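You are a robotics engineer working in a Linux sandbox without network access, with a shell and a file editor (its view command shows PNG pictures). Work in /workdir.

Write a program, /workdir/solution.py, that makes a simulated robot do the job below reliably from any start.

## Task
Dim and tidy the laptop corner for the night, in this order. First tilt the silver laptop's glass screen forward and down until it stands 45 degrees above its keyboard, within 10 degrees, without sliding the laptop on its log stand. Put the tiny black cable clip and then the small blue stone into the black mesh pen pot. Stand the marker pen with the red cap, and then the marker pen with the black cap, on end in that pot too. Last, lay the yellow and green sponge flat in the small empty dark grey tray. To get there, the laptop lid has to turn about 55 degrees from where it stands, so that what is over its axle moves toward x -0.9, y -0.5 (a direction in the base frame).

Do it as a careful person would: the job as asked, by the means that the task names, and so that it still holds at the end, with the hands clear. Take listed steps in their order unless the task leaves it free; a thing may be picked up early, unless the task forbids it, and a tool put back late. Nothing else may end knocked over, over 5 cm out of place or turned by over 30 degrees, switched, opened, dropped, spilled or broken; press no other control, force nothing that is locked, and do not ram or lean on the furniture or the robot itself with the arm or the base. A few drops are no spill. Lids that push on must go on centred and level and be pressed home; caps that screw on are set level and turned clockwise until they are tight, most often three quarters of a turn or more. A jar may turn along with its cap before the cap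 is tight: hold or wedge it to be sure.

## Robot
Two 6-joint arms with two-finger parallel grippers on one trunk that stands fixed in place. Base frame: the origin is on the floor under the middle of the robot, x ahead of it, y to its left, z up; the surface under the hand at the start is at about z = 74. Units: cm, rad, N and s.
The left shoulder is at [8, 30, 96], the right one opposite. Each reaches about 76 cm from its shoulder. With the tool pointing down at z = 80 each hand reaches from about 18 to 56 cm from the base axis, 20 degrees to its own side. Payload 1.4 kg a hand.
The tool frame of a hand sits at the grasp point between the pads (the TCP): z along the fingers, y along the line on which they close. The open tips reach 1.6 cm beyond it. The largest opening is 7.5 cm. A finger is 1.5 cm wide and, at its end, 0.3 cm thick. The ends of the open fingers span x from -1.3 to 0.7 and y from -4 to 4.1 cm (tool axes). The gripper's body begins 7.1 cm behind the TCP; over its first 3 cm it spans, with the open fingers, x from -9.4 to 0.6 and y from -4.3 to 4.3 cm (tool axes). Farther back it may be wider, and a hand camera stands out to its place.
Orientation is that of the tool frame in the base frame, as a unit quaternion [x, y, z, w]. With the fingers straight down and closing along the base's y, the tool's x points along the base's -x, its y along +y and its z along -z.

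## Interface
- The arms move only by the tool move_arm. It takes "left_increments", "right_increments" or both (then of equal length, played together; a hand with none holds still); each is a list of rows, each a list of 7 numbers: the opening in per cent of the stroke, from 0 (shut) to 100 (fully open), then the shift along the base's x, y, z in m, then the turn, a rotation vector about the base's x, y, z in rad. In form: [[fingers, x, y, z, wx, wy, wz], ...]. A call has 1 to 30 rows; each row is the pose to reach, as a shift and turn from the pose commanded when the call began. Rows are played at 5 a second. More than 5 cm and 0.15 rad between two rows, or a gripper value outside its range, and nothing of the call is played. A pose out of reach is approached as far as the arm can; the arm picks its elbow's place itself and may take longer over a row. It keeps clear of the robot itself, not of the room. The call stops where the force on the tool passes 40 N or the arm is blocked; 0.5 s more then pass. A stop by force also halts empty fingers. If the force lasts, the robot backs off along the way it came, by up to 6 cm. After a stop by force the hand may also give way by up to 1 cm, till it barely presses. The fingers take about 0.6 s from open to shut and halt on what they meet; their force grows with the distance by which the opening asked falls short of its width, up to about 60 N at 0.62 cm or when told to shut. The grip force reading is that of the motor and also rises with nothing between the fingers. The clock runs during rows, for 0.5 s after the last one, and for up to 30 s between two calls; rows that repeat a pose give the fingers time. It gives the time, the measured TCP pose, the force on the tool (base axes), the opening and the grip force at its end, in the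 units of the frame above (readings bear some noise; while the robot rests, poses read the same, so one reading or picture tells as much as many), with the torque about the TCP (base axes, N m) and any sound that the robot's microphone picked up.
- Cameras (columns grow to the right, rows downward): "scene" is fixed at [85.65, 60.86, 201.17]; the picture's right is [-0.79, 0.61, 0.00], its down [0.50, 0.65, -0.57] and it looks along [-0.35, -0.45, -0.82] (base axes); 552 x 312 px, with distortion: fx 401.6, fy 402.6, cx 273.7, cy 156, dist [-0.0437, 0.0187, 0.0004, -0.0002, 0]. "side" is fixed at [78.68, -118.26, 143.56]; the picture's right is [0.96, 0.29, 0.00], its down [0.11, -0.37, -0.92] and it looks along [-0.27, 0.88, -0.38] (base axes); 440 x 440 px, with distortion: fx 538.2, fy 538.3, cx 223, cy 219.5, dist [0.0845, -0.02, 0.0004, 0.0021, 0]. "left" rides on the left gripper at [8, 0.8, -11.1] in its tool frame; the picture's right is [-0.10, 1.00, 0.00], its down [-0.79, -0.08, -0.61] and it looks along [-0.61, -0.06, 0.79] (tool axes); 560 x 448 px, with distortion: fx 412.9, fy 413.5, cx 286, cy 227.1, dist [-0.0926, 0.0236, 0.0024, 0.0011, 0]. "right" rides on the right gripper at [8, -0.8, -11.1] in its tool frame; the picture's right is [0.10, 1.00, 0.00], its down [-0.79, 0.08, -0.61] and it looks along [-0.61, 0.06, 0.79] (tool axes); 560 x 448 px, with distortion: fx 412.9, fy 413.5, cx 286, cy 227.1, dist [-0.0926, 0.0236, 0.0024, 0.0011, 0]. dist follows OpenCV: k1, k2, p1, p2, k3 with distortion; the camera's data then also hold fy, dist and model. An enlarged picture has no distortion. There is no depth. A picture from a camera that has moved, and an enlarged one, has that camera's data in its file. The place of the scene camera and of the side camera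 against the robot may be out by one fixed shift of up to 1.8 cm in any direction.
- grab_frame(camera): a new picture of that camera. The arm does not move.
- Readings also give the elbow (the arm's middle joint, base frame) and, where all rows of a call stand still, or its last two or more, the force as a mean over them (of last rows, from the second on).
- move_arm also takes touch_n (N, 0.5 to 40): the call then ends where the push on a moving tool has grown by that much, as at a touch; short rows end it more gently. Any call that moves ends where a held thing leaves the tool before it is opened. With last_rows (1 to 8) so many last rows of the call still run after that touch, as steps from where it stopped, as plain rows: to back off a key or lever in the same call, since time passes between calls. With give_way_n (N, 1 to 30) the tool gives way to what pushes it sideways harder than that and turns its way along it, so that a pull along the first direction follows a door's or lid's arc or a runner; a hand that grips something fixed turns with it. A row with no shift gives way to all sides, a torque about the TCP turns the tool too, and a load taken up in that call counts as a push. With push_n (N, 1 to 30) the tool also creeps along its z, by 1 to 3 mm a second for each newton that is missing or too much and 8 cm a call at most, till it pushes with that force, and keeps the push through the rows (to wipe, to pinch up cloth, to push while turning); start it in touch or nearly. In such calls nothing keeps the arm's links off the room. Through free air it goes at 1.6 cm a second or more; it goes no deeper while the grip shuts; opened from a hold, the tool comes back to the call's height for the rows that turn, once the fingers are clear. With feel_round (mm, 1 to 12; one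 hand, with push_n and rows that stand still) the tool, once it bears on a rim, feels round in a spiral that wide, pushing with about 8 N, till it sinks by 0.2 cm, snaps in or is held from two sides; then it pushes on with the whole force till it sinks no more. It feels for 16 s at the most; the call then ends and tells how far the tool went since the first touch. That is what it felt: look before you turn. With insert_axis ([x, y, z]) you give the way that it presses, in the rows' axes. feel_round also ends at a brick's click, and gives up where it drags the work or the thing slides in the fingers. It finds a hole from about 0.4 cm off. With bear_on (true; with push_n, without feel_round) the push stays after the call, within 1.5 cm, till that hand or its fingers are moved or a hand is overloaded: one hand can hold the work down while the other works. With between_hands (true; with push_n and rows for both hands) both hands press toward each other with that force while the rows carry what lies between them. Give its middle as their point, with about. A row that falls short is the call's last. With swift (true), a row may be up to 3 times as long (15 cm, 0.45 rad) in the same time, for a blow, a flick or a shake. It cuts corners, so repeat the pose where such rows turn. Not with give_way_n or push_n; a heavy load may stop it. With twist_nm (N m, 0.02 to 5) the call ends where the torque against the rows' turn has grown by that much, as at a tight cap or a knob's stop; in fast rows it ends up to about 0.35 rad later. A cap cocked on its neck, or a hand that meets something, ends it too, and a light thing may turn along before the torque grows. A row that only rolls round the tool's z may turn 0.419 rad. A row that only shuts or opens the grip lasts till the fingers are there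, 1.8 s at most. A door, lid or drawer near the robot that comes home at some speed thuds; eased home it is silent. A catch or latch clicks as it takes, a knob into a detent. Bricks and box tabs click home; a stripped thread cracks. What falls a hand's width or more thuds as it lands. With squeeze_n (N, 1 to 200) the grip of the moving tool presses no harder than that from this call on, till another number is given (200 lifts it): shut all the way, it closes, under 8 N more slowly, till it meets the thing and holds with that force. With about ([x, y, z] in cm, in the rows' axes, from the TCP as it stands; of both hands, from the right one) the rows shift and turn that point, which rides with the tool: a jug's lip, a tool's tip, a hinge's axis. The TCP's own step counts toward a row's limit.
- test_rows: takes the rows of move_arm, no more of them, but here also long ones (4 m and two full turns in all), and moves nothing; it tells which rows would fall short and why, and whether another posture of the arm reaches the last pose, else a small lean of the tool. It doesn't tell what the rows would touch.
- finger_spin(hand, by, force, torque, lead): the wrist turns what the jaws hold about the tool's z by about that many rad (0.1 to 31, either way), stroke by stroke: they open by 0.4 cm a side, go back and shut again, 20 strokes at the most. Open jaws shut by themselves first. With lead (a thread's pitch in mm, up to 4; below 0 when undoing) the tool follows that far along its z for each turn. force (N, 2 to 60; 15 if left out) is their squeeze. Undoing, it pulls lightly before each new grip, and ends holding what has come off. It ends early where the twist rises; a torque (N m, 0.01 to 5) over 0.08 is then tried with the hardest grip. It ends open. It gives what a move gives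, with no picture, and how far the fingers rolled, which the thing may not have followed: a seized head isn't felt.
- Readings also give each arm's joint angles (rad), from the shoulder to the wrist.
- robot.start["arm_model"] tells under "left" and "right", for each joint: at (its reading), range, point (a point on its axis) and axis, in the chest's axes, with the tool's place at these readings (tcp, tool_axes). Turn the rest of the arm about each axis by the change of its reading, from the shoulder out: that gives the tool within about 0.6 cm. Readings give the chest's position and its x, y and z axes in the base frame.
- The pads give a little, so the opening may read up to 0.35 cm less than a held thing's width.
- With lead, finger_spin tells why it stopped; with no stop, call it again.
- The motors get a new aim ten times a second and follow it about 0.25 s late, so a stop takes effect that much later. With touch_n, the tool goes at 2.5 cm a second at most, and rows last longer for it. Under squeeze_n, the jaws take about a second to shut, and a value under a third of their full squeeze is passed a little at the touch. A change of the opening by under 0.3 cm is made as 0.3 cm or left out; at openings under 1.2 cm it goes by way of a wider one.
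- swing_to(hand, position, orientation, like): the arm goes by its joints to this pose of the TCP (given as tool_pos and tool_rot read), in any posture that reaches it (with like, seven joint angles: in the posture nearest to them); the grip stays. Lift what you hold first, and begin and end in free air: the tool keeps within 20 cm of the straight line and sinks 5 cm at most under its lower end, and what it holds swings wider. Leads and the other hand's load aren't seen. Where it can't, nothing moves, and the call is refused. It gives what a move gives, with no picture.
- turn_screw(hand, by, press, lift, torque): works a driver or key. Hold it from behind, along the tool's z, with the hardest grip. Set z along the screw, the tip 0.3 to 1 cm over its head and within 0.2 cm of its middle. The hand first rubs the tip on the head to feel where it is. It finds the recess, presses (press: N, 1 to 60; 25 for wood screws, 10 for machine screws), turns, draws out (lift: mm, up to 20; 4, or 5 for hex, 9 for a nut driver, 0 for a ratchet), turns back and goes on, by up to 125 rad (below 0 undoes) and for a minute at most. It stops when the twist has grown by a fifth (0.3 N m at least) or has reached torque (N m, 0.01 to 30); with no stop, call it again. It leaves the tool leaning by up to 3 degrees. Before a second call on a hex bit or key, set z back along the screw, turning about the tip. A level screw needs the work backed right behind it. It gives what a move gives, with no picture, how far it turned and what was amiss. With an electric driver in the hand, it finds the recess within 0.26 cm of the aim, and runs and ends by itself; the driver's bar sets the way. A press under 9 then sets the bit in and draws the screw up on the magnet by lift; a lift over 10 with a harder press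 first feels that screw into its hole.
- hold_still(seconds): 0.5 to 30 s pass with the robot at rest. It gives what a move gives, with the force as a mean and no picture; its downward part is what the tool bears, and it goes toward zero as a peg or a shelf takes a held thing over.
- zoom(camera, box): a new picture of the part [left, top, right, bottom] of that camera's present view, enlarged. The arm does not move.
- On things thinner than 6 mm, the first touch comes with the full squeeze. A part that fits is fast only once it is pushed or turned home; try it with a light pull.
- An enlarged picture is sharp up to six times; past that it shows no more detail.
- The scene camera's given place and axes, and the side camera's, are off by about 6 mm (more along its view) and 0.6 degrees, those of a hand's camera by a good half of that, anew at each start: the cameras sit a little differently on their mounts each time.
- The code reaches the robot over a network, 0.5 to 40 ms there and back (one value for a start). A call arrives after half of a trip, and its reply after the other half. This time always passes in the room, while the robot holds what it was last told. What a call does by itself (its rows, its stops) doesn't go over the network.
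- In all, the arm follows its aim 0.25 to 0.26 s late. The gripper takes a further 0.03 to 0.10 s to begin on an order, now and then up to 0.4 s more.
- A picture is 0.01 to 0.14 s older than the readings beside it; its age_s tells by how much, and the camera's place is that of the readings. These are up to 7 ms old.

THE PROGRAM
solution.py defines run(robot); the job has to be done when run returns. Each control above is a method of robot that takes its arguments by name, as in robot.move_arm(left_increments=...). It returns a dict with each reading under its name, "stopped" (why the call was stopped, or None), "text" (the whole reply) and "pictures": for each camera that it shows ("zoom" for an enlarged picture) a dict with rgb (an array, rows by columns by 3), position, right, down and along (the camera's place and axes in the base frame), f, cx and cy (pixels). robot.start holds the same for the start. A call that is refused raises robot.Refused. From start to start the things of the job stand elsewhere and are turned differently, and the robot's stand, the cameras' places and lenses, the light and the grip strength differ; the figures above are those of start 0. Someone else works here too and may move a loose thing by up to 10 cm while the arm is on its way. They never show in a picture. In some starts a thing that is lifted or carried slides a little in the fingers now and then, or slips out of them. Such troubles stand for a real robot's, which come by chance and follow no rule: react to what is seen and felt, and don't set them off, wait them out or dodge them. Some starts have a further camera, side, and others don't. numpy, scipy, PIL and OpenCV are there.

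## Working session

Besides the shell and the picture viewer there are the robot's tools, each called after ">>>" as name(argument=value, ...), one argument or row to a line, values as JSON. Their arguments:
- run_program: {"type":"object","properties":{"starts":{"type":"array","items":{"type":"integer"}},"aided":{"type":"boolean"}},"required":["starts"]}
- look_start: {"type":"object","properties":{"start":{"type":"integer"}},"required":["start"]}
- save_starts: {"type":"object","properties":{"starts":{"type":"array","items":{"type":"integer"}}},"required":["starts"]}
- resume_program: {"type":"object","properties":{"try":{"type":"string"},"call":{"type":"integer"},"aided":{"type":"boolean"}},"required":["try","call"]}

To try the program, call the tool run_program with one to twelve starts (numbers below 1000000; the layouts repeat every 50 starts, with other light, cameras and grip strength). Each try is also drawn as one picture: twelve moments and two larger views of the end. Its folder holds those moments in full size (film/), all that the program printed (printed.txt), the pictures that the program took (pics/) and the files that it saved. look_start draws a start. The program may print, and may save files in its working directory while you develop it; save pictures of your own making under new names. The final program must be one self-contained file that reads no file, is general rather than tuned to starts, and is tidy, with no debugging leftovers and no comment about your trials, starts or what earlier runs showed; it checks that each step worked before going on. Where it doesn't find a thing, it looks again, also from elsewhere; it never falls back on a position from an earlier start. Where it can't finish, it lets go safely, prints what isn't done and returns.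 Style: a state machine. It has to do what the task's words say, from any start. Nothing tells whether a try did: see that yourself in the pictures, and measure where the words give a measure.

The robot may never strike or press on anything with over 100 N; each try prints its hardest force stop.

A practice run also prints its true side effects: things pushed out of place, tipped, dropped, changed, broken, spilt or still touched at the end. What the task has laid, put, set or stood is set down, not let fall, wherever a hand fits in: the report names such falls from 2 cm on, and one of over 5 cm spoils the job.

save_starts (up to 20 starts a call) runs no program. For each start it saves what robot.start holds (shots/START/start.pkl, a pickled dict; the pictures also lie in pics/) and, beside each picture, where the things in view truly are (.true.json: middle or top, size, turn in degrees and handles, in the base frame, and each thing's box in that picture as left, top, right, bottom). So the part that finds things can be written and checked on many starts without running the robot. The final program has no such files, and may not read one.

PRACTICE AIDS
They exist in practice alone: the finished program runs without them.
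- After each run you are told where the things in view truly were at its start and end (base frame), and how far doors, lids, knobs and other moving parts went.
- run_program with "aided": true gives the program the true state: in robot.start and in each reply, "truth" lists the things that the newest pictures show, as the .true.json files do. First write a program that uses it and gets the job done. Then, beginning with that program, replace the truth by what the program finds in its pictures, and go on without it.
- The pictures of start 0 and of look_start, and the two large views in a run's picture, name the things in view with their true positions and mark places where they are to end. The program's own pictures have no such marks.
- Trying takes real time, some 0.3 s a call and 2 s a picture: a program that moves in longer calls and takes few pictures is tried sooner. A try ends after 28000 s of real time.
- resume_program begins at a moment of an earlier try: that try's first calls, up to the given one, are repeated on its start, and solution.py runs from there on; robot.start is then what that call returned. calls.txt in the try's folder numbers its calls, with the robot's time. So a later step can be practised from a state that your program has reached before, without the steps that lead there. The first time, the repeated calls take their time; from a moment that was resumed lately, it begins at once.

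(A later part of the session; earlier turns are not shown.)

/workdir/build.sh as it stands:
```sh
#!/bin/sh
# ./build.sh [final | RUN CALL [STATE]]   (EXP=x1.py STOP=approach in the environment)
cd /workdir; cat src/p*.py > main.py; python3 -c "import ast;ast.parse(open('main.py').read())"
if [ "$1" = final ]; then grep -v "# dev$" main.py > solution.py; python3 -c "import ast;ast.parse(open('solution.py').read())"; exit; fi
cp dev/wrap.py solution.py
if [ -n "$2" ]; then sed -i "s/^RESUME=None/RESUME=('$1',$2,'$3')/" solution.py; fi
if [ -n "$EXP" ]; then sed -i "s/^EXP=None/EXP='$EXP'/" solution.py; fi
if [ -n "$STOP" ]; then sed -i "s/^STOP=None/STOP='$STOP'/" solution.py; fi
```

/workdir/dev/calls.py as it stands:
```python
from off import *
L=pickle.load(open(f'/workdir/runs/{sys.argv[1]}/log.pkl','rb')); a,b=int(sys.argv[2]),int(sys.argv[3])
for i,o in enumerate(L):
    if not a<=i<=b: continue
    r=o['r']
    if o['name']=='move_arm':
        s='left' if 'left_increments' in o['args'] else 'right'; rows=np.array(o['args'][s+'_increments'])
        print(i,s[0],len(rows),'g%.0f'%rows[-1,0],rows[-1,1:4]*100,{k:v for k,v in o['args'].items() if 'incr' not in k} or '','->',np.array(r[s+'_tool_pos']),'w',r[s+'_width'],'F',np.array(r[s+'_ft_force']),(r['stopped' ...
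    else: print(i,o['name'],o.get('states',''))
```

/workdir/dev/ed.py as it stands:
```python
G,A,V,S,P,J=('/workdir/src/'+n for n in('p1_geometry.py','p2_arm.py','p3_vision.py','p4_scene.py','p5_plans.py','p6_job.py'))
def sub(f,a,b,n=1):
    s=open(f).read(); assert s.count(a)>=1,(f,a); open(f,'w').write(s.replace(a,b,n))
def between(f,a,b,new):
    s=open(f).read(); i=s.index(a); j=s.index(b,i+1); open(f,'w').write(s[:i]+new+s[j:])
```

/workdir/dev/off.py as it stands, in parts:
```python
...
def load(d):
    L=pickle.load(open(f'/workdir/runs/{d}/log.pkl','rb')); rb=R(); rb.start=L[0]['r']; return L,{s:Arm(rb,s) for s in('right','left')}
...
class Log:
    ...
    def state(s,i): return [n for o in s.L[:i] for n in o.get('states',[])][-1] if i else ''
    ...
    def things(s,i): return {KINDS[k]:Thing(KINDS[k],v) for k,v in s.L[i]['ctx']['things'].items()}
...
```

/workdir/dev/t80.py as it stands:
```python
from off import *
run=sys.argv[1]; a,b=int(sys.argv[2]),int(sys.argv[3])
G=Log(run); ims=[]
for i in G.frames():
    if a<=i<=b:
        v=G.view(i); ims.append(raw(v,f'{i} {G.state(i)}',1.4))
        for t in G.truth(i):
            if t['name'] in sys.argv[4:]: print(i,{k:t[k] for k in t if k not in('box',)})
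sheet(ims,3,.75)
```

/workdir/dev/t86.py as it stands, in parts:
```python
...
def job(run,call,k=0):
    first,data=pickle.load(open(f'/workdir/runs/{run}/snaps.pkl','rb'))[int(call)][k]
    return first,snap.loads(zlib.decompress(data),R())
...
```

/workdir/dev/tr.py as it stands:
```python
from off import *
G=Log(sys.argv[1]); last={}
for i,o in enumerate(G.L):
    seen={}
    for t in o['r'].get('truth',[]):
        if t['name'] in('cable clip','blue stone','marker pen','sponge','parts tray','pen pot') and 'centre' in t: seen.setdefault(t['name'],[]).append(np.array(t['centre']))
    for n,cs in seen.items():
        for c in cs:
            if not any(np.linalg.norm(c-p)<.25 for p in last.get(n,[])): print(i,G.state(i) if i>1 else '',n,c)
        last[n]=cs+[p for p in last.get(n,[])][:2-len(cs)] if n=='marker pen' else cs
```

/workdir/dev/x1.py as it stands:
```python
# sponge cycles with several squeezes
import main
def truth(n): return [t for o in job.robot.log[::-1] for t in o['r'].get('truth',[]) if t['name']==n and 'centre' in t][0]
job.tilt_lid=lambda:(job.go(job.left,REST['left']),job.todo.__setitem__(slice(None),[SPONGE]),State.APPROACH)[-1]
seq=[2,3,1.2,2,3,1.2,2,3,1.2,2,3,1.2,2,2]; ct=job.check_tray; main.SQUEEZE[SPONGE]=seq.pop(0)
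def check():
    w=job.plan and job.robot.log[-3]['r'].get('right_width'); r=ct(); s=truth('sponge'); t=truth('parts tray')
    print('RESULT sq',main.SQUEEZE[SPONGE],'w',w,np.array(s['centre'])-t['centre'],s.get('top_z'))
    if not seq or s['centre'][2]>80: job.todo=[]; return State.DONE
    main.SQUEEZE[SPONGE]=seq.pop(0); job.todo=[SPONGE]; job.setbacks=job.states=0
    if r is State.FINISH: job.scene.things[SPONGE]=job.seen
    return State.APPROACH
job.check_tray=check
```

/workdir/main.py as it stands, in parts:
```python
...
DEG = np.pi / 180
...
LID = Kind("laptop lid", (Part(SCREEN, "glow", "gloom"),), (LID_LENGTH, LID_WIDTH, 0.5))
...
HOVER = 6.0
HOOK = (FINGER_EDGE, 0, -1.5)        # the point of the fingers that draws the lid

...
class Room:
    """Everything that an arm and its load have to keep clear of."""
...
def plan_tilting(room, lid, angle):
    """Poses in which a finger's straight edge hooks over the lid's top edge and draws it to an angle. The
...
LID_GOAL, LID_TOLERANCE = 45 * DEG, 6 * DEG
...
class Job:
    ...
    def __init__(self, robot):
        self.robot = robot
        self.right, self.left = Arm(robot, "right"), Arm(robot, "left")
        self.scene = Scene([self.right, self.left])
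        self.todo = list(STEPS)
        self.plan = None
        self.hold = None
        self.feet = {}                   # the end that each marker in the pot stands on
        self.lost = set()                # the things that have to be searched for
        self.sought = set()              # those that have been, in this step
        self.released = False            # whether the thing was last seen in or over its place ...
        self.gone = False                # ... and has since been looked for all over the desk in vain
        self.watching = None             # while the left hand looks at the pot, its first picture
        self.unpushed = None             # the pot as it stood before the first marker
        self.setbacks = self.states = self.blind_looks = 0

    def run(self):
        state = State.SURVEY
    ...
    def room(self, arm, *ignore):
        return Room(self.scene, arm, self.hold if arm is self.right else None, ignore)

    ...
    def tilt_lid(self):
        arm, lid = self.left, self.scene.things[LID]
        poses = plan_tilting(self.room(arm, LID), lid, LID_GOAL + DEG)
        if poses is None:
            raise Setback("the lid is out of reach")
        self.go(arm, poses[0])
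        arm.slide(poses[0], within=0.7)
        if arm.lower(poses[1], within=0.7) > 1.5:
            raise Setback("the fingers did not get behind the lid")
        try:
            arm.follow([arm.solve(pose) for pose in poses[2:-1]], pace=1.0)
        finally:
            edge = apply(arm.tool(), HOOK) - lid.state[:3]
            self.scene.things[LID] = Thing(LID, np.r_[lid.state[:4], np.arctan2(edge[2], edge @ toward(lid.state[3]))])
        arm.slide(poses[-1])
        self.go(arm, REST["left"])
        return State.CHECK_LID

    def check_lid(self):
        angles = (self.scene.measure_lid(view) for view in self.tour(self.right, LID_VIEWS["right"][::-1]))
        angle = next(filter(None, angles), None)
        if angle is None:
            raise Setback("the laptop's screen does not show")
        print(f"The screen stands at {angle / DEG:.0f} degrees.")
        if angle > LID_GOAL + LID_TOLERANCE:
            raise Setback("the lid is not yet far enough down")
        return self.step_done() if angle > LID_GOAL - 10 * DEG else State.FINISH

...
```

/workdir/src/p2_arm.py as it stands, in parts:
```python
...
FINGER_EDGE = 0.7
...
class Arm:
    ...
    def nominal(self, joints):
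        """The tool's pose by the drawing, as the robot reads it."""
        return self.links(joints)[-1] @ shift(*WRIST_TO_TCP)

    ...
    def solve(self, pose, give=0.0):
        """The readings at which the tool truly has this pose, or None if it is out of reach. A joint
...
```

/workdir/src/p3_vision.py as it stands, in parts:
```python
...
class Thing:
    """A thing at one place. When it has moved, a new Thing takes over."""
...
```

>>> run_program(
  starts=[83,88,128,119,105,101],
  aided=true,
)

```text
start 83: the program ran to its end; ended at 726 s after 240 calls; force stops 0; side effects: none; picture: runs/048_start83/film.png
truly, at the start (base frame, cm): laptop lid middle [64.0, 27.9, 95.8], turned to 100.1 degrees (shut 0.0, open 125.0); cable clip middle [37.6, -28.4, 75.1], turned -162.0 degrees; pen pot middle [59.2, -9.6, 78.9], turned 173.0 degrees; blue stone middle [38.3, -3.6, 75.2], turned -98.0 degrees; marker pen middle [40.1, -19.5, 74.9], turned 2.0 degrees; pen pot top [59.2, -9.6, 74.4], turned 173.0 degrees; marker pen middle [48.2, -10.7, 74.9], turned 50.0 degrees; sponge middle [38.0, -12.0, 75.6]; parts tray top [59.1, -29.7, 74.3], turned 161.0 degrees; laptop control key middle [44.7, 32.0, 84.2], slid to -0.0 (shut 0.0, open 0.2); laptop function key middle [45.8, 30.1, 84.2], slid to -0.0 (shut 0.0, open 0.2); laptop alt key middle [46.9, 28.2, 84.2], slid to -0.0 (shut 0.0, open 0.2); laptop shift key middle [47.1, 32.1, 84.2], slid to -0.0 (shut 0.0, open 0.2); laptop z key middle [48.8, 29.3, 84.2], slid to -0.0 (shut 0.0, open 0.2); laptop caps key middle [48.5, 34.2, 84.2], slid to -0.0 (shut 0.0, open 0.2); laptop a key middle [49.6, 32.3, 84.2], slid to -0.0 (shut 0.0, open 0.2)
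truly, at the end (base frame, cm): laptop lid middle [55.8, 23.2, 93.1], turned to 48.1 degrees (shut 0.0, open 125.0); cable clip middle [56.9, -10.4, 75.2], turned 73.0 degrees; pen pot middle [59.4, -9.4, 78.9], turned 174.0 degrees; blue stone middle [58.2, -8.0, 75.6], turned 146.0 degrees; marker pen middle [61.6, -10.3, 81.2], turned -12.0 degrees; pen pot top [59.4, -9.4, 74.4], turned 174.0 degrees; marker pen middle [58.9, -11.4, 81.1], turned 33.0 degrees; sponge middle [58.3, -29.8, 76.0]; parts tray top [59.1, -29.7, 74.3], turned 162.0 degrees; laptop shift key middle [47.1, 32.1, 84.2], slid to -0.0 (shut 0.0, open 0.2); computer mouse middle [46.5, -53.1, 76.1], turned -92.0 degrees; computer mouse scroll wheel middle [49.2, -52.9, 76.7], turned to -0.0 degrees (shut 0.0, open 360.0); charging pad middle [56.2, -45.0, 74.5], turned -90.0 degrees; laptop r key middle [54.7, 27.6, 84.2], slid to -0.0 (shut 0.0, open 0.2); parts tray middle [59.1, -29.7, 74.8], turned 162.0 degrees; laptop space key middle [50.7, 21.6, 84.2], slid to -0.0 (shut 0.0, open 0.2)
truly, parts that move: laptop lid turns from 0 (shut) to 125 (open) degrees: 100.1 at the start, 48.1 to 100.1 on the way, 48.1 at the end; laptop control key slides from 0 (shut) to 2 (open) mm: -0 at the start, -0 to -0 on the way, -0 at the end; laptop function key slides from 0 (shut) to 2 (open) mm: -0 at the start, -0 to -0 on the way, -0 at the end; laptop alt key slides from 0 (shut) to 2 (open) mm: -0 at the start, -0 to -0 on the way, -0 at the end; laptop shift key slides from 0 (shut) to 2 (open) mm: -0 at the start, -0 to -0 on the way, -0 at the end; laptop z key slides from 0 (shut) to 2 (open) mm: -0 at the start, -0 to -0 on the way, -0 at the end; laptop caps key slides from 0 (shut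) to 2 (open) mm: -0 at the start, -0 to -0 on the way, -0 at the end; laptop a key slides from 0 (shut) to 2 (open) mm: -0 at the start, -0 to -0 on the way, -0 at the end
{'OPENBLAS_NUM_THREADS': '1', 'OMP_NUM_THREADS': '1'} 2
Setback in CHECK_LID: the lid is not yet far enough down
cpu 233 calls 241 MB 494

start 88: the program ran to its end; ended at 514 s after 178 calls; force stops 0; side effects: none; picture: runs/048_start88/film.png
truly, at the start (base frame, cm): laptop lid middle [64.0, 27.9, 95.8], turned to 100.1 degrees (shut 0.0, open 125.0); cable clip middle [40.1, -23.3, 75.1], turned -66.0 degrees; pen pot middle [62.0, -7.0, 78.9], turned -90.0 degrees; blue stone middle [35.7, -3.6, 75.2], turned -26.0 degrees; marker pen middle [36.5, -32.7, 74.9], turned -43.0 degrees; pen pot top [62.0, -7.0, 74.4], turned -90.0 degrees; marker pen middle [51.3, -17.8, 74.9], turned -66.0 degrees; sponge middle [37.0, -12.9, 75.6]; parts tray top [61.8, -25.3, 74.3], turned 96.0 degrees; laptop control key middle [44.7, 32.0, 84.2], slid to -0.0 (shut 0.0, open 0.2); laptop function key middle [45.8, 30.1, 84.2], slid to -0.0 (shut 0.0, open 0.2); laptop alt key middle [46.9, 28.2, 84.2], slid to -0.0 (shut 0.0, open 0.2); laptop shift key middle [47.1, 32.1, 84.2], slid to -0.0 (shut 0.0, open 0.2); laptop z key middle [48.8, 29.3, 84.2], slid to -0.0 (shut 0.0, open 0.2); laptop caps key middle [48.5, 34.2, 84.2], slid to -0.0 (shut 0.0, open 0.2); laptop a key middle [49.6, 32.3, 84.2], slid to -0.0 (shut 0.0, open 0.2)
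truly, at the end (base frame, cm): laptop lid middle [55.7, 23.2, 93.1], turned to 47.9 degrees (shut 0.0, open 125.0); cable clip middle [62.4, -7.7, 75.2], turned -29.0 degrees; pen pot middle [61.3, -6.3, 78.9], turned -88.0 degrees; blue stone middle [60.0, -7.2, 75.8], turned 166.0 degrees; marker pen middle [62.9, -4.2, 81.1], turned 18.0 degrees; pen pot top [61.3, -6.3, 74.4], turned -88.0 degrees; marker pen middle [60.8, -4.0, 81.1], turned -87.0 degrees; sponge middle [61.5, -25.5, 76.0]; parts tray top [61.8, -25.3, 74.3], turned 96.0 degrees; laptop shift key middle [47.1, 32.1, 84.2], slid to -0.0 (shut 0.0, open 0.2); computer mouse middle [46.5, -53.1, 76.1], turned -92.0 degrees; computer mouse scroll wheel middle [49.2, -52.9, 76.7], turned to -0.0 degrees (shut 0.0, open 360.0); charging pad middle [56.2, -45.0, 74.5], turned -90.0 degrees; laptop space key middle [50.7, 21.6, 84.2], slid to -0.0 (shut 0.0, open 0.2); laptop middle [52.9, 19.5, 83.5], turned -60.0 degrees; parts tray middle [61.8, -25.3, 74.8], turned 96.0 degrees
truly, parts that move: laptop lid turns from 0 (shut) to 125 (open) degrees: 100.1 at the start, 47.9 to 100.1 on the way, 47.9 at the end; laptop control key slides from 0 (shut) to 2 (open) mm: -0 at the start, -0 to -0 on the way, -0 at the end; laptop function key slides from 0 (shut) to 2 (open) mm: -0 at the start, -0 to -0 on the way, -0 at the end; laptop alt key slides from 0 (shut) to 2 (open) mm: -0 at the start, -0 to -0 on the way, -0 at the end; laptop shift key slides from 0 (shut) to 2 (open) mm: -0 at the start, -0 to -0 on the way, -0 at the end; laptop z key slides from 0 (shut) to 2 (open) mm: -0 at the start, -0 to -0 on the way, -0 at the end; laptop caps key slides from 0 (shut) to 2 (open) mm: -0 at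 the start, -0 to -0 on the way, -0 at the end; laptop a key slides from 0 (shut) to 2 (open) mm: -0 at the start, -0 to -0 on the way, -0 at the end
{'OPENBLAS_NUM_THREADS': '1', 'OMP_NUM_THREADS': '1'} 2
cpu 147 calls 179 MB 429

start 128: the program ran to its end; ended at 686 s after 220 calls; force stops 0; side effects: none; picture: runs/048_start128/film.png
truly, at the start (base frame, cm): laptop lid middle [64.0, 32.9, 95.8], turned to 100.1 degrees (shut 0.0, open 125.0); cable clip middle [42.1, -20.5, 75.1], turned 89.0 degrees; pen pot middle [62.2, -11.3, 78.9], turned -94.0 degrees; blue stone middle [40.0, 3.0, 75.2], turned -90.0 degrees; marker pen middle [41.3, -11.3, 74.9], turned -80.0 degrees; pen pot top [62.2, -11.3, 74.4], turned -94.0 degrees; marker pen middle [46.8, -1.5, 74.9], turned 1.0 degrees; sponge middle [34.0, -7.6, 75.6]; parts tray top [50.5, -21.1, 74.3], turned 85.0 degrees; laptop alt key middle [46.9, 33.2, 84.2], slid to -0.0 (shut 0.0, open 0.2); laptop function key middle [45.8, 35.1, 84.2], slid to -0.0 (shut 0.0, open 0.2); laptop control key middle [44.7, 37.0, 84.2], slid to -0.0 (shut 0.0, open 0.2); laptop z key middle [48.8, 34.3, 84.2], slid to -0.0 (shut 0.0, open 0.2); laptop shift key middle [47.1, 37.1, 84.2], slid to -0.0 (shut 0.0, open 0.2); laptop x key middle [49.9, 32.4, 84.2], slid to -0.0 (shut 0.0, open 0.2); laptop c key middle [51.0, 30.5, 84.2], slid to -0.0 (shut 0.0, open 0.2)
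truly, at the end (base frame, cm): laptop lid middle [54.9, 27.7, 92.1], turned to 41.0 degrees (shut 0.0, open 125.0); cable clip middle [61.8, -12.8, 75.2], turned -142.0 degrees; pen pot middle [63.6, -11.2, 78.9], turned -93.0 degrees; blue stone middle [64.6, -12.4, 75.8], turned 149.0 degrees; marker pen middle [62.5, -9.4, 81.2], turned 101.0 degrees; pen pot top [63.6, -11.2, 74.4], turned -93.0 degrees; marker pen middle [65.7, -11.0, 81.1], turned 131.0 degrees; sponge middle [50.4, -21.4, 76.0]; parts tray top [50.5, -21.1, 74.3], turned 85.0 degrees; laptop shift key middle [47.1, 37.1, 84.2], slid to -0.0 (shut 0.0, open 0.2); computer mouse middle [46.5, -48.1, 76.1], turned -92.0 degrees; parts tray middle [50.5, -21.1, 74.8], turned 85.0 degrees; charging pad middle [56.2, -40.0, 74.5], turned -90.0 degrees; laptop space key middle [50.7, 26.6, 84.2], slid to -0.0 (shut 0.0, open 0.2); laptop middle [52.9, 24.5, 83.5], turned -60.0 degrees; log laptop stand middle [52.1, 24.9, 78.4], turned -60.0 degrees
truly, parts that move: laptop lid turns from 0 (shut) to 125 (open) degrees: 100.1 at the start, 41 to 100.1 on the way, 41 at the end; laptop alt key slides from 0 (shut) to 2 (open) mm: -0 at the start, -0 to -0 on the way, -0 at the end; laptop function key slides from 0 (shut) to 2 (open) mm: -0 at the start, -0 to -0 on the way, -0 at the end; laptop control key slides from 0 (shut) to 2 (open) mm: -0 at the start, -0 to -0 on the way, -0 at the end; laptop z key slides from 0 (shut) to 2 (open) mm: -0 at the start, -0 to -0 on the way, -0 at the end; laptop shift key slides from 0 (shut) to 2 (open) mm: -0 at the start, -0 to -0 on the way, -0 at the end; laptop x key slides from 0 (shut) to 2 (open) mm: -0 at the start, -0 to -0 on the way, -0 at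 the end; laptop c key slides from 0 (shut) to 2 (open) mm: -0 at the start, -0 to -0 on the way, -0 at the end
{'OPENBLAS_NUM_THREADS': '1', 'OMP_NUM_THREADS': '1'} 2
Setback in PUT_IN: the blue stone did not get into the pot
cpu 212 calls 221 MB 445

start 119: the program ran to its end; ended at 503 s after 181 calls; force stops 0; side effects: none; picture: runs/048_start119/film.png
truly, at the start (base frame, cm): laptop lid middle [64.0, 33.0, 95.8], turned to 100.1 degrees (shut 0.0, open 125.0); cable clip middle [45.1, -5.5, 75.1], turned -150.0 degrees; pen pot middle [62.0, -2.0, 78.9], turned -90.0 degrees; blue stone middle [44.9, -0.1, 75.2], turned -142.0 degrees; marker pen middle [42.4, -19.6, 74.9], turned -40.0 degrees; pen pot top [62.0, -2.0, 74.4], turned -90.0 degrees; marker pen middle [51.0, -5.0, 74.9], turned -90.0 degrees; sponge middle [34.7, -1.6, 75.6]; parts tray top [62.1, -19.4, 74.3], turned 90.0 degrees; laptop caps key middle [48.5, 39.2, 84.2], slid to -0.0 (shut 0.0, open 0.2); computer mouse middle [46.5, -48.1, 76.1], turned -92.0 degrees; computer mouse scroll wheel middle [49.2, -47.9, 76.7], turned to -0.0 degrees (shut 0.0, open 360.0); laptop shift key middle [47.1, 37.1, 84.2], slid to -0.0 (shut 0.0, open 0.2); laptop tab key middle [50.3, 40.2, 84.2], slid to -0.0 (shut 0.0, open 0.2); charging pad middle [56.2, -40.0, 74.5], turned -90.0 degrees; laptop function key middle [45.8, 35.1, 84.2], slid to -0.0 (shut 0.0, open 0.2)
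truly, at the end (base frame, cm): laptop lid middle [55.4, 28.0, 92.8], turned to 45.6 degrees (shut 0.0, open 125.0); cable clip middle [61.6, -4.4, 75.5], turned 152.0 degrees; pen pot middle [62.1, -2.0, 78.9], turned -91.0 degrees; blue stone middle [61.2, -0.2, 75.6], turned -155.0 degrees; marker pen middle [64.2, -3.0, 81.2], turned -33.0 degrees; pen pot top [62.1, -2.0, 74.4], turned -91.0 degrees; marker pen middle [60.2, -3.0, 81.1], turned 12.0 degrees; sponge middle [61.7, -19.4, 76.0]; parts tray top [62.1, -19.4, 74.3], turned 90.0 degrees; laptop control key middle [44.7, 37.0, 84.2], slid to -0.0 (shut 0.0, open 0.2); laptop function key middle [45.8, 35.1, 84.2], slid to -0.0 (shut 0.0, open 0.2); laptop shift key middle [47.1, 37.1, 84.2], slid to -0.0 (shut 0.0, open 0.2); laptop caps key middle [48.5, 39.2, 84.2], slid to -0.0 (shut 0.0, open 0.2); laptop alt key middle [46.9, 33.2, 84.2], slid to -0.0 (shut 0.0, open 0.2); laptop a key middle [49.5, 37.3, 84.2], slid to -0.0 (shut 0.0, open 0.2); computer mouse middle [46.5, -48.1, 76.1], turned -92.0 degrees
truly, parts that move: laptop lid turns from 0 (shut) to 125 (open) degrees: 100.1 at the start, 45.6 to 100.1 on the way, 45.6 at the end; laptop caps key slides from 0 (shut) to 2 (open) mm: -0 at the start, -0 to -0 on the way, -0 at the end; computer mouse scroll wheel turns from 0 (shut) to 360 (open) degrees: -0 at the start, -0 to -0 on the way, -0 at the end; laptop shift key slides from 0 (shut) to 2 (open) mm: -0 at the start, -0 to -0 on the way, -0 at the end; laptop tab key slides from 0 (shut) to 2 (open) mm: -0 at the start, -0 to -0 on the way, -0 at the end; laptop function key slides from 0 (shut) to 2 (open) mm: -0 at the start, -0 to -0 on the way, -0 at the end; laptop a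 key slides from 0 (shut) to 2 (open) mm: -0 at the start, -0 to -0 on the way, -0 at the end; laptop escape key slides from 0 (shut) to 2 (open) mm: -0 at the start, -0 to -0 on the way, -0 at the end
{'OPENBLAS_NUM_THREADS': '1', 'OMP_NUM_THREADS': '1'} 2
cpu 138 calls 182 MB 430

start 105: the program ran to its end; ended at 570 s after 199 calls; force stops 0; side effects: none; picture: runs/048_start105/film.png
truly, at the start (base frame, cm): laptop lid middle [59.0, 27.9, 95.8], turned to 100.1 degrees (shut 0.0, open 125.0); cable clip middle [28.3, -19.7, 75.1], turned 159.0 degrees; pen pot middle [57.0, -7.0, 78.9], turned -90.0 degrees; blue stone middle [40.1, -2.8, 75.2], turned 6.0 degrees; marker pen middle [40.3, -27.2, 74.9], turned -60.0 degrees; pen pot top [57.0, -7.0, 74.4], turned -90.0 degrees; marker pen middle [46.0, -10.0, 74.9], turned -90.0 degrees; sponge middle [37.1, -13.8, 75.6]; parts tray top [54.5, -27.8, 74.3], turned 5.0 degrees; laptop function key middle [40.8, 30.1, 84.2], slid to -0.0 (shut 0.0, open 0.2); laptop control key middle [39.7, 32.0, 84.2], slid to -0.0 (shut 0.0, open 0.2); laptop alt key middle [41.9, 28.2, 84.2], slid to -0.0 (shut 0.0, open 0.2); laptop shift key middle [42.1, 32.1, 84.2], slid to -0.0 (shut 0.0, open 0.2); laptop z key middle [43.8, 29.3, 84.2], slid to -0.0 (shut 0.0, open 0.2); laptop a key middle [44.6, 32.3, 84.2], slid to -0.0 (shut 0.0, open 0.2); laptop x key middle [44.9, 27.4, 84.2], slid to -0.0 (shut 0.0, open 0.2)
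truly, at the end (base frame, cm): laptop lid middle [50.7, 23.2, 93.1], turned to 47.7 degrees (shut 0.0, open 125.0); cable clip middle [54.8, -8.2, 75.5], turned 153.0 degrees; pen pot middle [56.3, -6.6, 78.9], turned -84.0 degrees; blue stone middle [55.2, -5.4, 75.8], turned -38.0 degrees; marker pen middle [58.2, -6.2, 81.1], turned 31.0 degrees; pen pot top [56.3, -6.6, 74.4], turned -84.0 degrees; marker pen middle [57.3, -8.7, 81.2], turned -64.0 degrees; sponge middle [54.5, -28.0, 76.0]; parts tray top [54.5, -27.8, 74.3], turned 5.0 degrees; laptop shift key middle [42.1, 32.1, 84.2], slid to -0.0 (shut 0.0, open 0.2); computer mouse middle [41.5, -53.1, 76.1], turned -92.0 degrees; computer mouse scroll wheel middle [44.2, -52.9, 76.7], turned to -0.0 degrees (shut 0.0, open 360.0); charging pad middle [51.2, -45.0, 74.5], turned -90.0 degrees; parts tray middle [54.5, -27.8, 74.8], turned 5.0 degrees; laptop space key middle [45.7, 21.6, 84.2], slid to -0.0 (shut 0.0, open 0.2); laptop middle [47.9, 19.5, 83.5], turned -60.0 degrees
truly, parts that move: laptop lid turns from 0 (shut) to 125 (open) degrees: 100.1 at the start, 47.7 to 100.1 on the way, 47.7 at the end; laptop function key slides from 0 (shut) to 2 (open) mm: -0 at the start, -0 to -0 on the way, -0 at the end; laptop control key slides from 0 (shut) to 2 (open) mm: -0 at the start, -0 to -0 on the way, -0 at the end; laptop alt key slides from 0 (shut) to 2 (open) mm: -0 at the start, -0 to -0 on the way, -0 at the end; laptop shift key slides from 0 (shut) to 2 (open) mm: -0 at the start, -0 to -0 on the way, -0 at the end; laptop z key slides from 0 (shut) to 2 (open) mm: -0 at the start, -0 to -0 on the way, -0 at the end; laptop a key slides from 0 (shut) to 2 (open) mm: -0 at the start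, -0 to -0 on the way, -0 at the end; laptop x key slides from 0 (shut) to 2 (open) mm: -0 at the start, -0 to -0 on the way, -0 at the end
{'OPENBLAS_NUM_THREADS': '1', 'OMP_NUM_THREADS': '1'} 2
cpu 163 calls 200 MB 428

start 101: the program ran to its end; ended at 582 s after 193 calls; force stops 0; side effects: none; picture: runs/048_start101/film.png
truly, at the start (base frame, cm): laptop lid middle [59.0, 22.9, 95.8], turned to 100.1 degrees (shut 0.0, open 125.0); cable clip middle [32.4, -33.3, 75.1], turned 166.0 degrees; pen pot middle [55.2, -15.9, 78.9], turned 16.0 degrees; blue stone middle [29.0, -19.5, 75.2], turned 29.0 degrees; marker pen middle [42.4, -33.8, 74.9], turned 54.0 degrees; pen pot top [55.2, -15.9, 74.4], turned 16.0 degrees; marker pen middle [46.0, -15.0, 74.9], turned -90.0 degrees; sponge middle [37.8, -14.9, 75.6]; parts tray top [56.6, -30.5, 74.3], turned -97.0 degrees; laptop control key middle [39.7, 27.0, 84.2], slid to -0.0 (shut 0.0, open 0.2); laptop shift key middle [42.1, 27.1, 84.2], slid to -0.0 (shut 0.0, open 0.2); laptop caps key middle [43.5, 29.2, 84.2], slid to -0.0 (shut 0.0, open 0.2); laptop function key middle [40.8, 25.1, 84.2], slid to -0.0 (shut 0.0, open 0.2); laptop a key middle [44.6, 27.3, 84.2], slid to -0.0 (shut 0.0, open 0.2); laptop tab key middle [45.3, 30.2, 84.2], slid to -0.0 (shut 0.0, open 0.2); laptop z key middle [43.8, 24.3, 84.2], slid to -0.0 (shut 0.0, open 0.2)
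truly, at the end (base frame, cm): laptop lid middle [50.4, 18.0, 92.8], turned to 45.5 degrees (shut 0.0, open 125.0); cable clip middle [53.5, -16.9, 75.5], turned 124.0 degrees; pen pot middle [55.8, -15.5, 78.9], turned 15.0 degrees; blue stone middle [56.6, -17.3, 75.8], turned 26.0 degrees; marker pen middle [56.8, -13.4, 81.1], turned -108.0 degrees; pen pot top [55.8, -15.5, 74.4], turned 15.0 degrees; marker pen middle [54.2, -14.0, 81.1], turned -16.0 degrees; sponge middle [56.3, -29.9, 76.0]; parts tray top [56.6, -30.5, 74.3], turned -97.0 degrees; computer mouse middle [41.5, -58.1, 76.1], turned -92.0 degrees; computer mouse scroll wheel middle [44.2, -57.9, 76.7], turned to -0.0 degrees (shut 0.0, open 360.0); charging pad middle [51.2, -50.0, 74.5], turned -90.0 degrees; parts tray middle [56.6, -30.5, 74.8], turned -97.0 degrees; laptop middle [47.9, 14.5, 83.5], turned -60.0 degrees; log laptop stand middle [47.1, 14.9, 78.4], turned -60.0 degrees; midi keyboard tenor d key middle [67.6, -35.8, 79.4], turned to -0.0 degrees (shut 0.0, open 3.0)
truly, parts that move: laptop lid turns from 0 (shut) to 125 (open) degrees: 100.1 at the start, 45.5 to 100.1 on the way, 45.5 at the end; laptop control key slides from 0 (shut) to 2 (open) mm: -0 at the start, -0 to -0 on the way, -0 at the end; laptop shift key slides from 0 (shut) to 2 (open) mm: -0 at the start, -0 to -0 on the way, -0 at the end; laptop caps key slides from 0 (shut) to 2 (open) mm: -0 at the start, -0 to -0 on the way, -0 at the end; laptop function key slides from 0 (shut) to 2 (open) mm: -0 at the start, -0 to -0 on the way, -0 at the end; laptop a key slides from 0 (shut) to 2 (open) mm: -0 at the start, -0 to -0 on the way, -0 at the end; laptop tab key slides from 0 (shut) to 2 (open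) mm: -0 at the start, -0 to -0 on the way, -0 at the end; laptop z key slides from 0 (shut) to 2 (open) mm: -0 at the start, -0 to -0 on the way, -0 at the end
{'OPENBLAS_NUM_THREADS': '1', 'OMP_NUM_THREADS': '1'} 2
Setback in GRASP: the fingers missed the marker with the black cap
Setback in APPROACH: the marker with the black cap is not where it was
cpu 170 calls 194 MB 441
```

```bash
cd /workdir/dev; cut -c1-330 ../runs/048_start83/trace.txt; echo; cut -c1-260 ../runs/048_start128/trace.txt | sed -n 4,30p; echo; grep -A2 'missed' ../runs/048_start101/trace.txt | cut -c1-200
```

```text
[0 t0] survey [17 t28] find_lid [27 t72] tilt_lid [33 t72] check_lid The screen stands at 95 degrees.
Setback in CHECK_LID: the lid is not yet far enough down
[35 t120] recover [35 t120] find_lid [43 t128] tilt_lid [49 t128] check_lid The screen stands at 49 degrees.
Done: tilt the laptop's screen to 45 degrees.
[51 t176] approach [55 t186] grasp [60 t199] aim [62 t203] put_in [70 t222] check_pot lying [ 1. -1.] [-1.   1.5] [-1.32  1.13] [74 t230] search [102 t322] check_pot lying [-1. -1.] [1. 1.] [-0.74  1.18] Done: put the cable clip into the pot.
[106 t338] approach [110 t353] grasp [115 t365] aim [117 t372] put_in [125 t391] check_pot lying [0.  1.5] [-1.75 -1.  ] [2.55 1.67] Done: put the blue stone into the pot.
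[129 t400] approach [133 t415] grasp [139 t428] aim lying [0.  1.5] [-1.75 -1.25] [3.43 1.62] [143 t435] offer align 1.0 [-0.48 -2.24 -1.2 ]
pot 0.92 [ 0.   -0.11  0.  ] held 0.93 [ 0.3   0.23 -0.03  0.01  0.01]
[146 t443] stand short 0.07 spot [ 2.7  -0.72  0.4 ] lean [ 1.08 -0.29  9.4 ] score 6.6
ends [ 1.11 -0.21  0.5   2.63 -0.58 13.85]
[160 t481] check_pot lying [-0.25  1.75] [-1.75 -0.5 ] [2.94 2.1 ] standing red 0.74 [ 0.86 -0.81  0.8   2.72 -1.07 13.29]
Done: stand the marker with the red cap in the pot.
[164 t496] approach [168 t508] grasp [173 t520] aim [173 t520] set_down [179 t549] approach [184 t579] grasp [189 t592] aim lying [-0.25  1.75] [-2. -1.] [3.05 2.08] standing red 0.81 [ 1.36 -0.7   0.8   3.22 -0.84 13.3 ]
[193 t601] offer align 0.86 [ 0.27 -2.56 -1.2 ]
pot 0.8 [-0.11  0.    0.  ] held 0.77 [-0.26 -0.26  0.26 -0.01 -0.05]
[196 t609] stand short 0.23 spot [-0.  -2.8  0.4] lean [-0.   -0.06  9.4 ] score 3.8
ends [-0.11 -2.28  0.53 -0.07 -2.33 13.97]
[209 t644] check_pot lying [-0.5  1.5] [-1.75 -0.75] [1.59 2.01] standing red 0.44 [ 2.32 -1.18  0.8   2.85 -0.65 13.42]
standing bla 0.71 [-0.5  -2.    0.8  -0.5  -2.   13.44]
Done: stand the marker with the black cap in the pot.
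[213 t662] approach [217 t676] grasp [222 t688] aim [224 t694] lay [229 t705] release laid 0.99 [-0.43  0.14  0.5   1.55  0.  ] [234 t712] check_tray laid 0.95 [-0.39 -0.04  0.36  1.55  0.02] sponge [5.48 3.69] [0.33 0.06 0.1  0.01 0.  ]
Done: lay the sponge in the tray.
[238 t720] finish 

[61 t183] approach [65 t196] grasp [70 t209] aim [72 t216] put_in Setback in PUT_IN: the blue stone did not get into the pot
[79 t231] recover [81 t236] aim [83 t241] put_in [91 t261] check_pot lying [0.75 0.  ] [-1.75 -1.25] [3.07 1.53] Done: put the blue stone into the pot.
[95 t266] approach [99 t284] grasp [104 t295] aim lying [0.75 0.  ] [-2.  -1.5] [3.17 1.84] [108 t304] offer align 1.03 [ 0.   -0.96  0.  ]
pot 1.05 [ 0.05 -0.16  0.  ] held 0.91 [ 0.08  0.23 -0.1  -0.    0.01]
[112 t311] stand short -0.03 spot [-1.4   2.42  0.4 ] lean [-0.56  0.97  9.4 ] score 4.8
ends [-0.5   1.16  0.7  -1.41  2.52 14.04]
[125 t352] check_pot lying [ 1.25 -1.25] [-2.25 -1.25] [3.05 1.47] standing red 0.65 [-0.34  1.05  0.79 -1.53  2.78 13.26]
Done: stand the marker with the red cap in the pot.
[129 t373] approach [133 t391] grasp [139 t405] aim lying [ 1.25 -1.25] [-2.25 -1.25] [3.05 1.56] standing red 0.78 [-0.73  0.87  0.79 -1.79  3.11 13.19]
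[143 t415] offer align 0.85 [-2.29  0.96  1.2 ]
pot 0.83 [ 0.58 -0.48  0.  ] held 0.85 [ 0.47  0.01  0.12 -0.01 -0.01]
[146 t426] offer pot 0.82 [0.11 0.   0.  ] held 0.87 [ 0.15  0.4  -0.05 -0.02 -0.07]
[148 t442] offer [148 t442] set_down [156 t491] approach [161 t522] grasp [166 t534] aim lying [ 1.25 -1.25] [-2.25 -1.25] [3.28 1.75] standing red 0.64 [-0.73  0.77  0.79 -1.52  2.88 13.23]
[170 t545] offer align 0.88 [-0.21 -0.8   0.  ]
pot 0.87 [-0.12  0.11  0.  ] held 0.84 [ 0.05 -0.05 -0.29 -0.01 -0.01]
[174 t556] stand short -0.06 spot [1.98 1.98 0.4 ] lean [ 0.97 -0.86  9.4 ] score 2.3
ends [ 1.26  1.27  0.45  2.65  0.01 13.76]
[188 t594] check_pot lying [ 1.25 -1.25] [-2.25 -1.  ] [3.17 1.38] standing red 0.69 [-0.84  0.57  0.79 -2.02  2.81 13.18]
standing bla 0.81 [ 1.06  1.62  0.79  3.01 -0.98 13.  ]
Done: stand the marker with the black cap in the pot.
[192 t613] approach [196 t627] grasp [201 t638] aim [203 t644] lay [209 t661] release laid 0.98 [-0.06 -0.29  0.48  1.54 -0.  ] [214 t669] check_tray laid 0.86 [-0.15 -0.1   0.41  1.55  0.03] sponge [5.11 3.5 ] [0.04 0.18 0.09 0.   0.  ]
Done: lay the sponge in the tray.
[218 t679] finish 

[114 t338] approach [118 t357] grasp Setback in GRASP: the fingers missed the marker with the black cap
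[123 t368] recover [124 t371] approach Setback in APPROACH: the marker with the black cap is not where it was
[126 t379] recover [126 t379] search [130 t393] approach [135 t420] grasp [140 t432] aim lying [ 0.5 -2. ] [-2.25 -1.25] [2.9  2.27] standing red 0.84 [ 0.71  1.05  0.8   1.11  2.79 13.31]
```

```bash
cd /workdir/dev; cat > t96.py <<'E'
from off import *
from t86 import job
import os
# estimate of the lid and of the left hand at TILT_LID, against the truth
for d in sys.argv[1:]:
    Sn=pickle.load(open(f'/workdir/runs/{d}/snaps.pkl','rb')); G=Log(d)
    T=[t for o in G.L for t in o['r'].get('truth',[]) if t['name']=='laptop lid']
    for c,l in Sn.items():
        for k,(n,_) in enumerate(l):
            if n=='tilt_lid':
                _,D=job(d,c,k); S=D['scene']; L=D['left']; lid=S.things[LID]
                after=[t['now'] for o in G.L[c+6:c+9] for t in o['r'].get('truth',[]) if t['name']=='laptop lid']
                poses=plan_tilting(Room(S,L,None,(LID,)),lid,LID_GOAL+DEG)
                j=L.solve(poses[1]); nom=L.nominal(j); tilt=np.arccos(-poses[1][2,2])
                print(d[4:],c,'hinge err',lid.state[:3]-T[0]['pivot'],'ang %.1f'%np.degrees(lid.state[4]),'tilt %.2f'%tilt,'true-read',poses[1][:3,3]-nom[:3,3],'elbow %.2f'%j[2],'->',after[-1:], 'n',len([v for v in S.views if v.arm is L]))
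E
python3 t96.py $(cd ../runs; ls -d 04[458]*) ; python3 calls.py 048_start83 25 34 | cut -c1-160;  python3 calls.py 048_start83 43 50 | cut -c1-160
```

```text
start120 26 hinge err [-0.16 -0.65 -0.1 ] ang 100.4 tilt 1.00 true-read [-0.04 -0.49 -0.78] elbow 1.06 -> [47.9] n 2
start57 26 hinge err [-0.65 -0.69 -0.08] ang 100.8 tilt 1.00 true-read [ 0.03 -0.31  0.15] elbow 1.11 -> [46.1] n 2
start60 26 hinge err [-0.58 -0.42 -0.01] ang 100.3 tilt 0.70 true-read [-0.17 -0.29 -0.05] elbow 1.10 -> [46.5] n 2
start68 26 hinge err [-0.43 -0.48  0.04] ang 100.4 tilt 1.00 true-read [-0.04 -0.44 -0.21] elbow 1.11 -> [47.9] n 2
start69 26 hinge err [-1.12 -0.86  0.12] ang 100.8 tilt 1.10 true-read [-0.07 -0.22 -0.42] elbow 1.11 -> [45.9] n 2
start73 27 hinge err [-1.11 -0.72  0.07] ang 100.8 tilt 1.10 true-read [-0.18 -0.24 -0.41] elbow 1.04 -> [43.0] n 2
start158 26 hinge err [-1.72 -0.3   0.09] ang 102.4 tilt 0.90 true-read [ 0.11  0.33 -1.57] elbow 1.11 -> [42.2] n 2
start163 27 hinge err [-1.41 -0.57 -0.02] ang 101.1 tilt 1.10 true-read [-0.27 -0.15  0.6 ] elbow 1.07 -> [44.4] n 2
start72 26 hinge err [-0.93 -0.45  0.09] ang 100.4 tilt 1.00 true-read [ 0.11 -0.48  0.4 ] elbow 1.09 -> [45.3] n 2
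start77 26 hinge err [-0.57 -0.8  -0.07] ang 100.8 tilt 1.10 true-read [-0.16 -0.25  0.32] elbow 1.05 -> [44.7] n 2
start80 26 hinge err [-0.72 -0.45 -0.05] ang 100.7 tilt 1.10 true-read [ 0.03 -0.32  0.03] elbow 1.14 -> [45.9] n 2
start82 26 hinge err [-0.62 -0.47 -0.02] ang 100.4 tilt 1.00 true-read [ 0.32 -0.28 -1.01] elbow 1.11 -> [46.9] n 2
start101 27 hinge err [-1.08 -0.07  0.01] ang 100.4 tilt 1.00 true-read [-0.55 -0.56  1.17] elbow 1.08 -> [45.6] n 2
start105 26 hinge err [-0.47 -0.59 -0.03] ang 100.5 tilt 0.90 true-read [ 0.23 -0.23 -0.13] elbow 1.07 -> [47.7] n 2
start119 26 hinge err [-1.13 -1.15  0.08] ang 101.0 tilt 1.10 true-read [-0.   -0.15 -0.29] elbow 1.05 -> [45.6] n 2
start128 26 hinge err [-1.22 -0.76 -0.15] ang 100.9 tilt 1.10 true-read [-0.72 -0.45  1.69] elbow 1.07 -> [41.0] n 2
start83 27 hinge err [-0.68 -0.72  0.1 ] ang 100.9 tilt 1.10 true-read [-0.81 -0.21  1.01] elbow 1.07 -> [93.5] n 2
start83 43 hinge err [-0.67 -0.75 -0.03] ang 94.4 tilt 1.10 true-read [-0.65 -0.29  0.83] elbow 1.07 -> [48.1] n 4
start88 26 hinge err [-0.35 -0.52  0.05] ang 100.5 tilt 1.00 true-read [ 0.37 -0.08 -1.56] elbow 1.06 -> [47.9] n 2
25 l 30 g0 [-6.97 -5.59  9.17]  -> [ 24.75  26.5  107.48] w 0.0 F [-1.2 -2.6  2.9]  
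26 l 5 g0 [-0.06  0.2  -2.01]  -> [ 24.74  26.73 105.5 ] w 0.0 F [-0.5 -1.8  2.1]  
27 grab_frame ['tilt_lid']
28 l 22 g0 [41.97  7.26  3.52]  -> [ 66.32  33.81 109.19] w 0.0 F [-5.9 -1.1 -2.8]  
29 l 5 g0 [-0.4   0.18  1.1 ]  -> [ 66.54  33.98 109.18] w 0.0 F [ 0.  -0.9 -0.8]  
30 l 8 g0 [-0.18  0.2  -3.98] {'touch_n': 18.0} -> [ 66.36  34.13 105.36] w 0.0 F [ 3.7 -0.9  0.1]  
31 l 30 g0 [-18.39 -10.63  -5.64]  -> [ 47.91  23.78 100.22] w 0.0 F [ 3.1 -0.5  0.2]  
32 l 6 g0 [0.27 0.17 3.92]  -> [ 47.91  23.89 104.4 ] w 0.0 F [-3.5  0.8 -3.3]  
33 l 22 g0 [-23.44  23.39  -6.31]  -> [24.62 47.34 97.91] w 0.0 F [2.7 1.7 1.6]  ['check_lid']
34 r 8 g0 [ 3.49 -6.69  1.15]  -> [ 31.4  -16.04  98.82] w 0.0 F [-0.4  1.9 -2. ]  
43 grab_frame ['tilt_lid']
44 l 20 g0 [39.52  6.46  4.02]  -> [ 63.89  33.51 109.63] w 0.0 F [-5.7  0.3 -2.4]  
45 l 5 g0 [-0.16 -0.53  0.45]  -> [ 64.02  33.15 109.88] w 0.0 F [-4.7  0.  -3. ]  
46 l 8 g0 [-0.29  0.36 -3.41] {'touch_n': 18.0} -> [ 63.93  33.38 105.8 ] w 0.0 F [ 6.8 -1.5  2.7]  
47 l 30 g0 [-16.32  -9.32  -6.14]  -> [ 48.31  24.24 101.09] w 0.0 F [ 2.  -0.6  1.3]  
48 l 6 g0 [-0.35  0.26  3.25]  -> [ 47.11  24.33 103.67] w 0.0 F [-3.2  0.9 -2.2]  
49 l 25 g0 [-22.64  22.91  -5.64]  -> [24.57 47.24 97.86] w 0.0 F [3.  2.  1.6]  ['check_lid']
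50 r 8 g0 [ 4.28 -6.22  0.62]  -> [ 31.4  -15.94  98.44] w 0.0 F [-0.7  1.3 -2.1]  
```

```bash
cd /workdir && cat > /tmp/e.py <<'E'
from ed import *
sub(P,'HOOK = (FINGER_EDGE, 0, -1.5)','HOOK = (FINGER_EDGE, 0, -2.3)')
sub(J,'''        arm, lid = self.left, self.scene.things[LID]
        poses = plan_tilting(self.room(arm, LID), lid, LID_GOAL + DEG)
''','''        """Draws the lid forward; after a pull that fell short, with the fingers lower and a little farther."""
        arm, lid, extra = self.left, self.scene.things[LID], min(self.short_pulls, 2)
        lowered = Thing(LID, lid.state - (0, 0, 0.6 * extra, 0, 0))
        poses = plan_tilting(self.room(arm, LID), lowered, LID_GOAL + (1 - 2 * extra) * DEG)
''')
sub(J,'''        if angle > LID_GOAL + LID_TOLERANCE:
            raise''','''        if angle > LID_GOAL + LID_TOLERANCE:
            self.short_pulls += 1
            raise''')
sub(J,'''        self.setbacks = self.states = self.blind_looks = 0

    def run''','''        self.setbacks = self.states = self.blind_looks = self.short_pulls = 0

    def run''')
E
PYTHONPATH=dev python3 /tmp/e.py && ./build.sh; cd dev; python3 t96.py 048_start83 048_start128 044_start60 045_start158 036_start12 | cut -c1-150;  python3 calls.py 048_start128 70 88 | cut -c1-160; python3 tr.py 048_start128 | awk '$1>=65 && $1<=90'; python3 t80.py 048_start128 70 86 | cut -c1-200
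```

```text
start83 27 hinge err [-0.68 -0.72  0.1 ] ang 100.9 tilt 1.10 true-read [-0.78 -0.19  0.99] elbow 1.10 -> [93.5] n 2
start83 43 hinge err [-0.67 -0.75 -0.03] ang 94.4 tilt 1.10 true-read [-0.66 -0.28  0.83] elbow 1.04 -> [48.1] n 4
start128 26 hinge err [-1.22 -0.76 -0.15] ang 100.9 tilt 1.10 true-read [-0.72 -0.44  1.69] elbow 1.03 -> [41.0] n 2
start60 26 hinge err [-0.58 -0.42 -0.01] ang 100.3 tilt 0.70 true-read [-0.17 -0.29 -0.06] elbow 1.10 -> [46.5] n 2
start158 26 hinge err [-1.72 -0.3   0.09] ang 102.4 tilt 0.90 true-read [ 0.11  0.33 -1.58] elbow 1.09 -> [42.2] n 2
start12 27 hinge err [-0.94 -0.53 -0.1 ] ang 100.7 tilt 1.10 true-read [-1.06 -0.11  2.32] elbow 1.06 -> [100.1] n 2
start12 35 hinge err [-0.89 -0.62 -0.13] ang 100.7 tilt 1.10 true-read [-0.98 -0.13  2.31] elbow 1.07 -> [42.7] n 4
70 r 10 g0 [0.46 0.18 7.51]  -> [39.43  4.23 82.81] w 2.68 F [ 0.7  0.  -1.9]  ['aim']
71 r 22 g0 [ 19.3  -26.74   7.07]  -> [ 59.06 -21.94  90.98] w 2.66 F [3.4 0.9 0.8]  
72 grab_frame ['put_in']
73 r 15 g0 [ 3.22 11.75 -0.94]  -> [ 62.38 -10.48  90.7 ] w 2.66 F [ 1.2 -0.2  2.1]  
74 grab_frame 
75 r 6 g0 [ 0.64  0.48 -1.5 ] {'touch_n': 18.0} -> [ 62.61 -10.26  88.47] w 2.66 F [-5.2 -2.1  0.8]  
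76 r 5 g0 [ 0.01 -0.61 -1.55] {'touch_n': 18.0} -> [ 62.92 -10.43  87.42] w 2.66 F [-0.6 -0.2  1.3]  
77 r 6 g0 [-0.24  0.63 -1.91] {'touch_n': 18.0} -> [63.32 -9.94 86.77] w 2.66 F [1.2 0.2 3.2]  
78 r 6 g0 [-0.53 -0.82 -1.4 ] {'touch_n': 18.0} -> [ 63.43 -10.19  86.66] w 2.66 F [-3.8 -1.7  3.2]  
79 r 5 g0 [1.34 0.61 3.68]  -> [ 63.46 -10.13  86.92] w 2.66 F [2.3 0.4 0.3]  ['recover']
80 r 12 g0 [-8.21 -2.64  5.16]  -> [ 55.46 -12.78  91.9 ] w 2.66 F [ 4.4  1.1 -1.2]  
81 r 4 g0 [0. 0. 0.] {'squeeze_n': 25} -> [ 55.46 -12.78  91.89] w 2.66 F [ 2.9  1.1 -1.3]  ['aim']
82 r 11 g0 [ 3.25 -9.68 -1.22]  -> [ 58.51 -22.28  91.57] w 2.66 F [-3.7  0.9 -1.1]  
83 grab_frame ['put_in']
84 r 13 g0 [ 4.38 11.76 -1.76]  -> [ 62.99 -10.68  89.9 ] w 2.66 F [-8.4 -4.3 -1.9]  
85 grab_frame 
86 r 5 g0 [-0.16  0.42 -1.73] {'touch_n': 18.0} -> [ 62.79 -10.43  88.18] w 2.66 F [ 2.6 -0.3  1.5]  
87 r 5 g0 [ 0.21  0.29 -0.14] {'touch_n': 18.0} -> [ 62.83 -10.12  87.05] w 2.66 F [6.  1.9 1. ]  
88 r 6 g0 [ 0.03 -0.51 -3.04] {'touch_n': 18.0} -> [ 62.79 -10.45  84.54] w 2.66 F [0.6 0.1 0.1]  
70 grasp blue stone [39.7  2.8 81. ]
71 aim blue stone [ 59.1 -22.1  89. ]
73 put_in blue stone [ 63.3 -11.1  88.1]
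75 put_in blue stone [ 63.5 -10.9  85.9]
76 put_in blue stone [ 63.7 -10.9  84.9]
77 put_in cable clip [ 62.8 -12.1  75.2]
77 put_in pen pot [ 62.7 -11.3  78.9]
77 put_in blue stone [ 64.3 -10.7  84.2]
80 recover blue stone [ 56.4 -13.4  89.2]
82 aim blue stone [ 58.6 -22.4  89.6]
84 put_in blue stone [ 63.2 -11.5  87.6]
86 put_in blue stone [ 62.9 -11.4  85.7]
87 put_in blue stone [ 63.  -11.1  84.5]
88 put_in blue stone [ 62.9 -11.1  82. ]
89 put_in cable clip [ 61.5 -12.7  75.2]
89 put_in pen pot [ 63.2 -11.   78.9]
89 put_in blue stone [ 63.7 -10.9  75.8]
```

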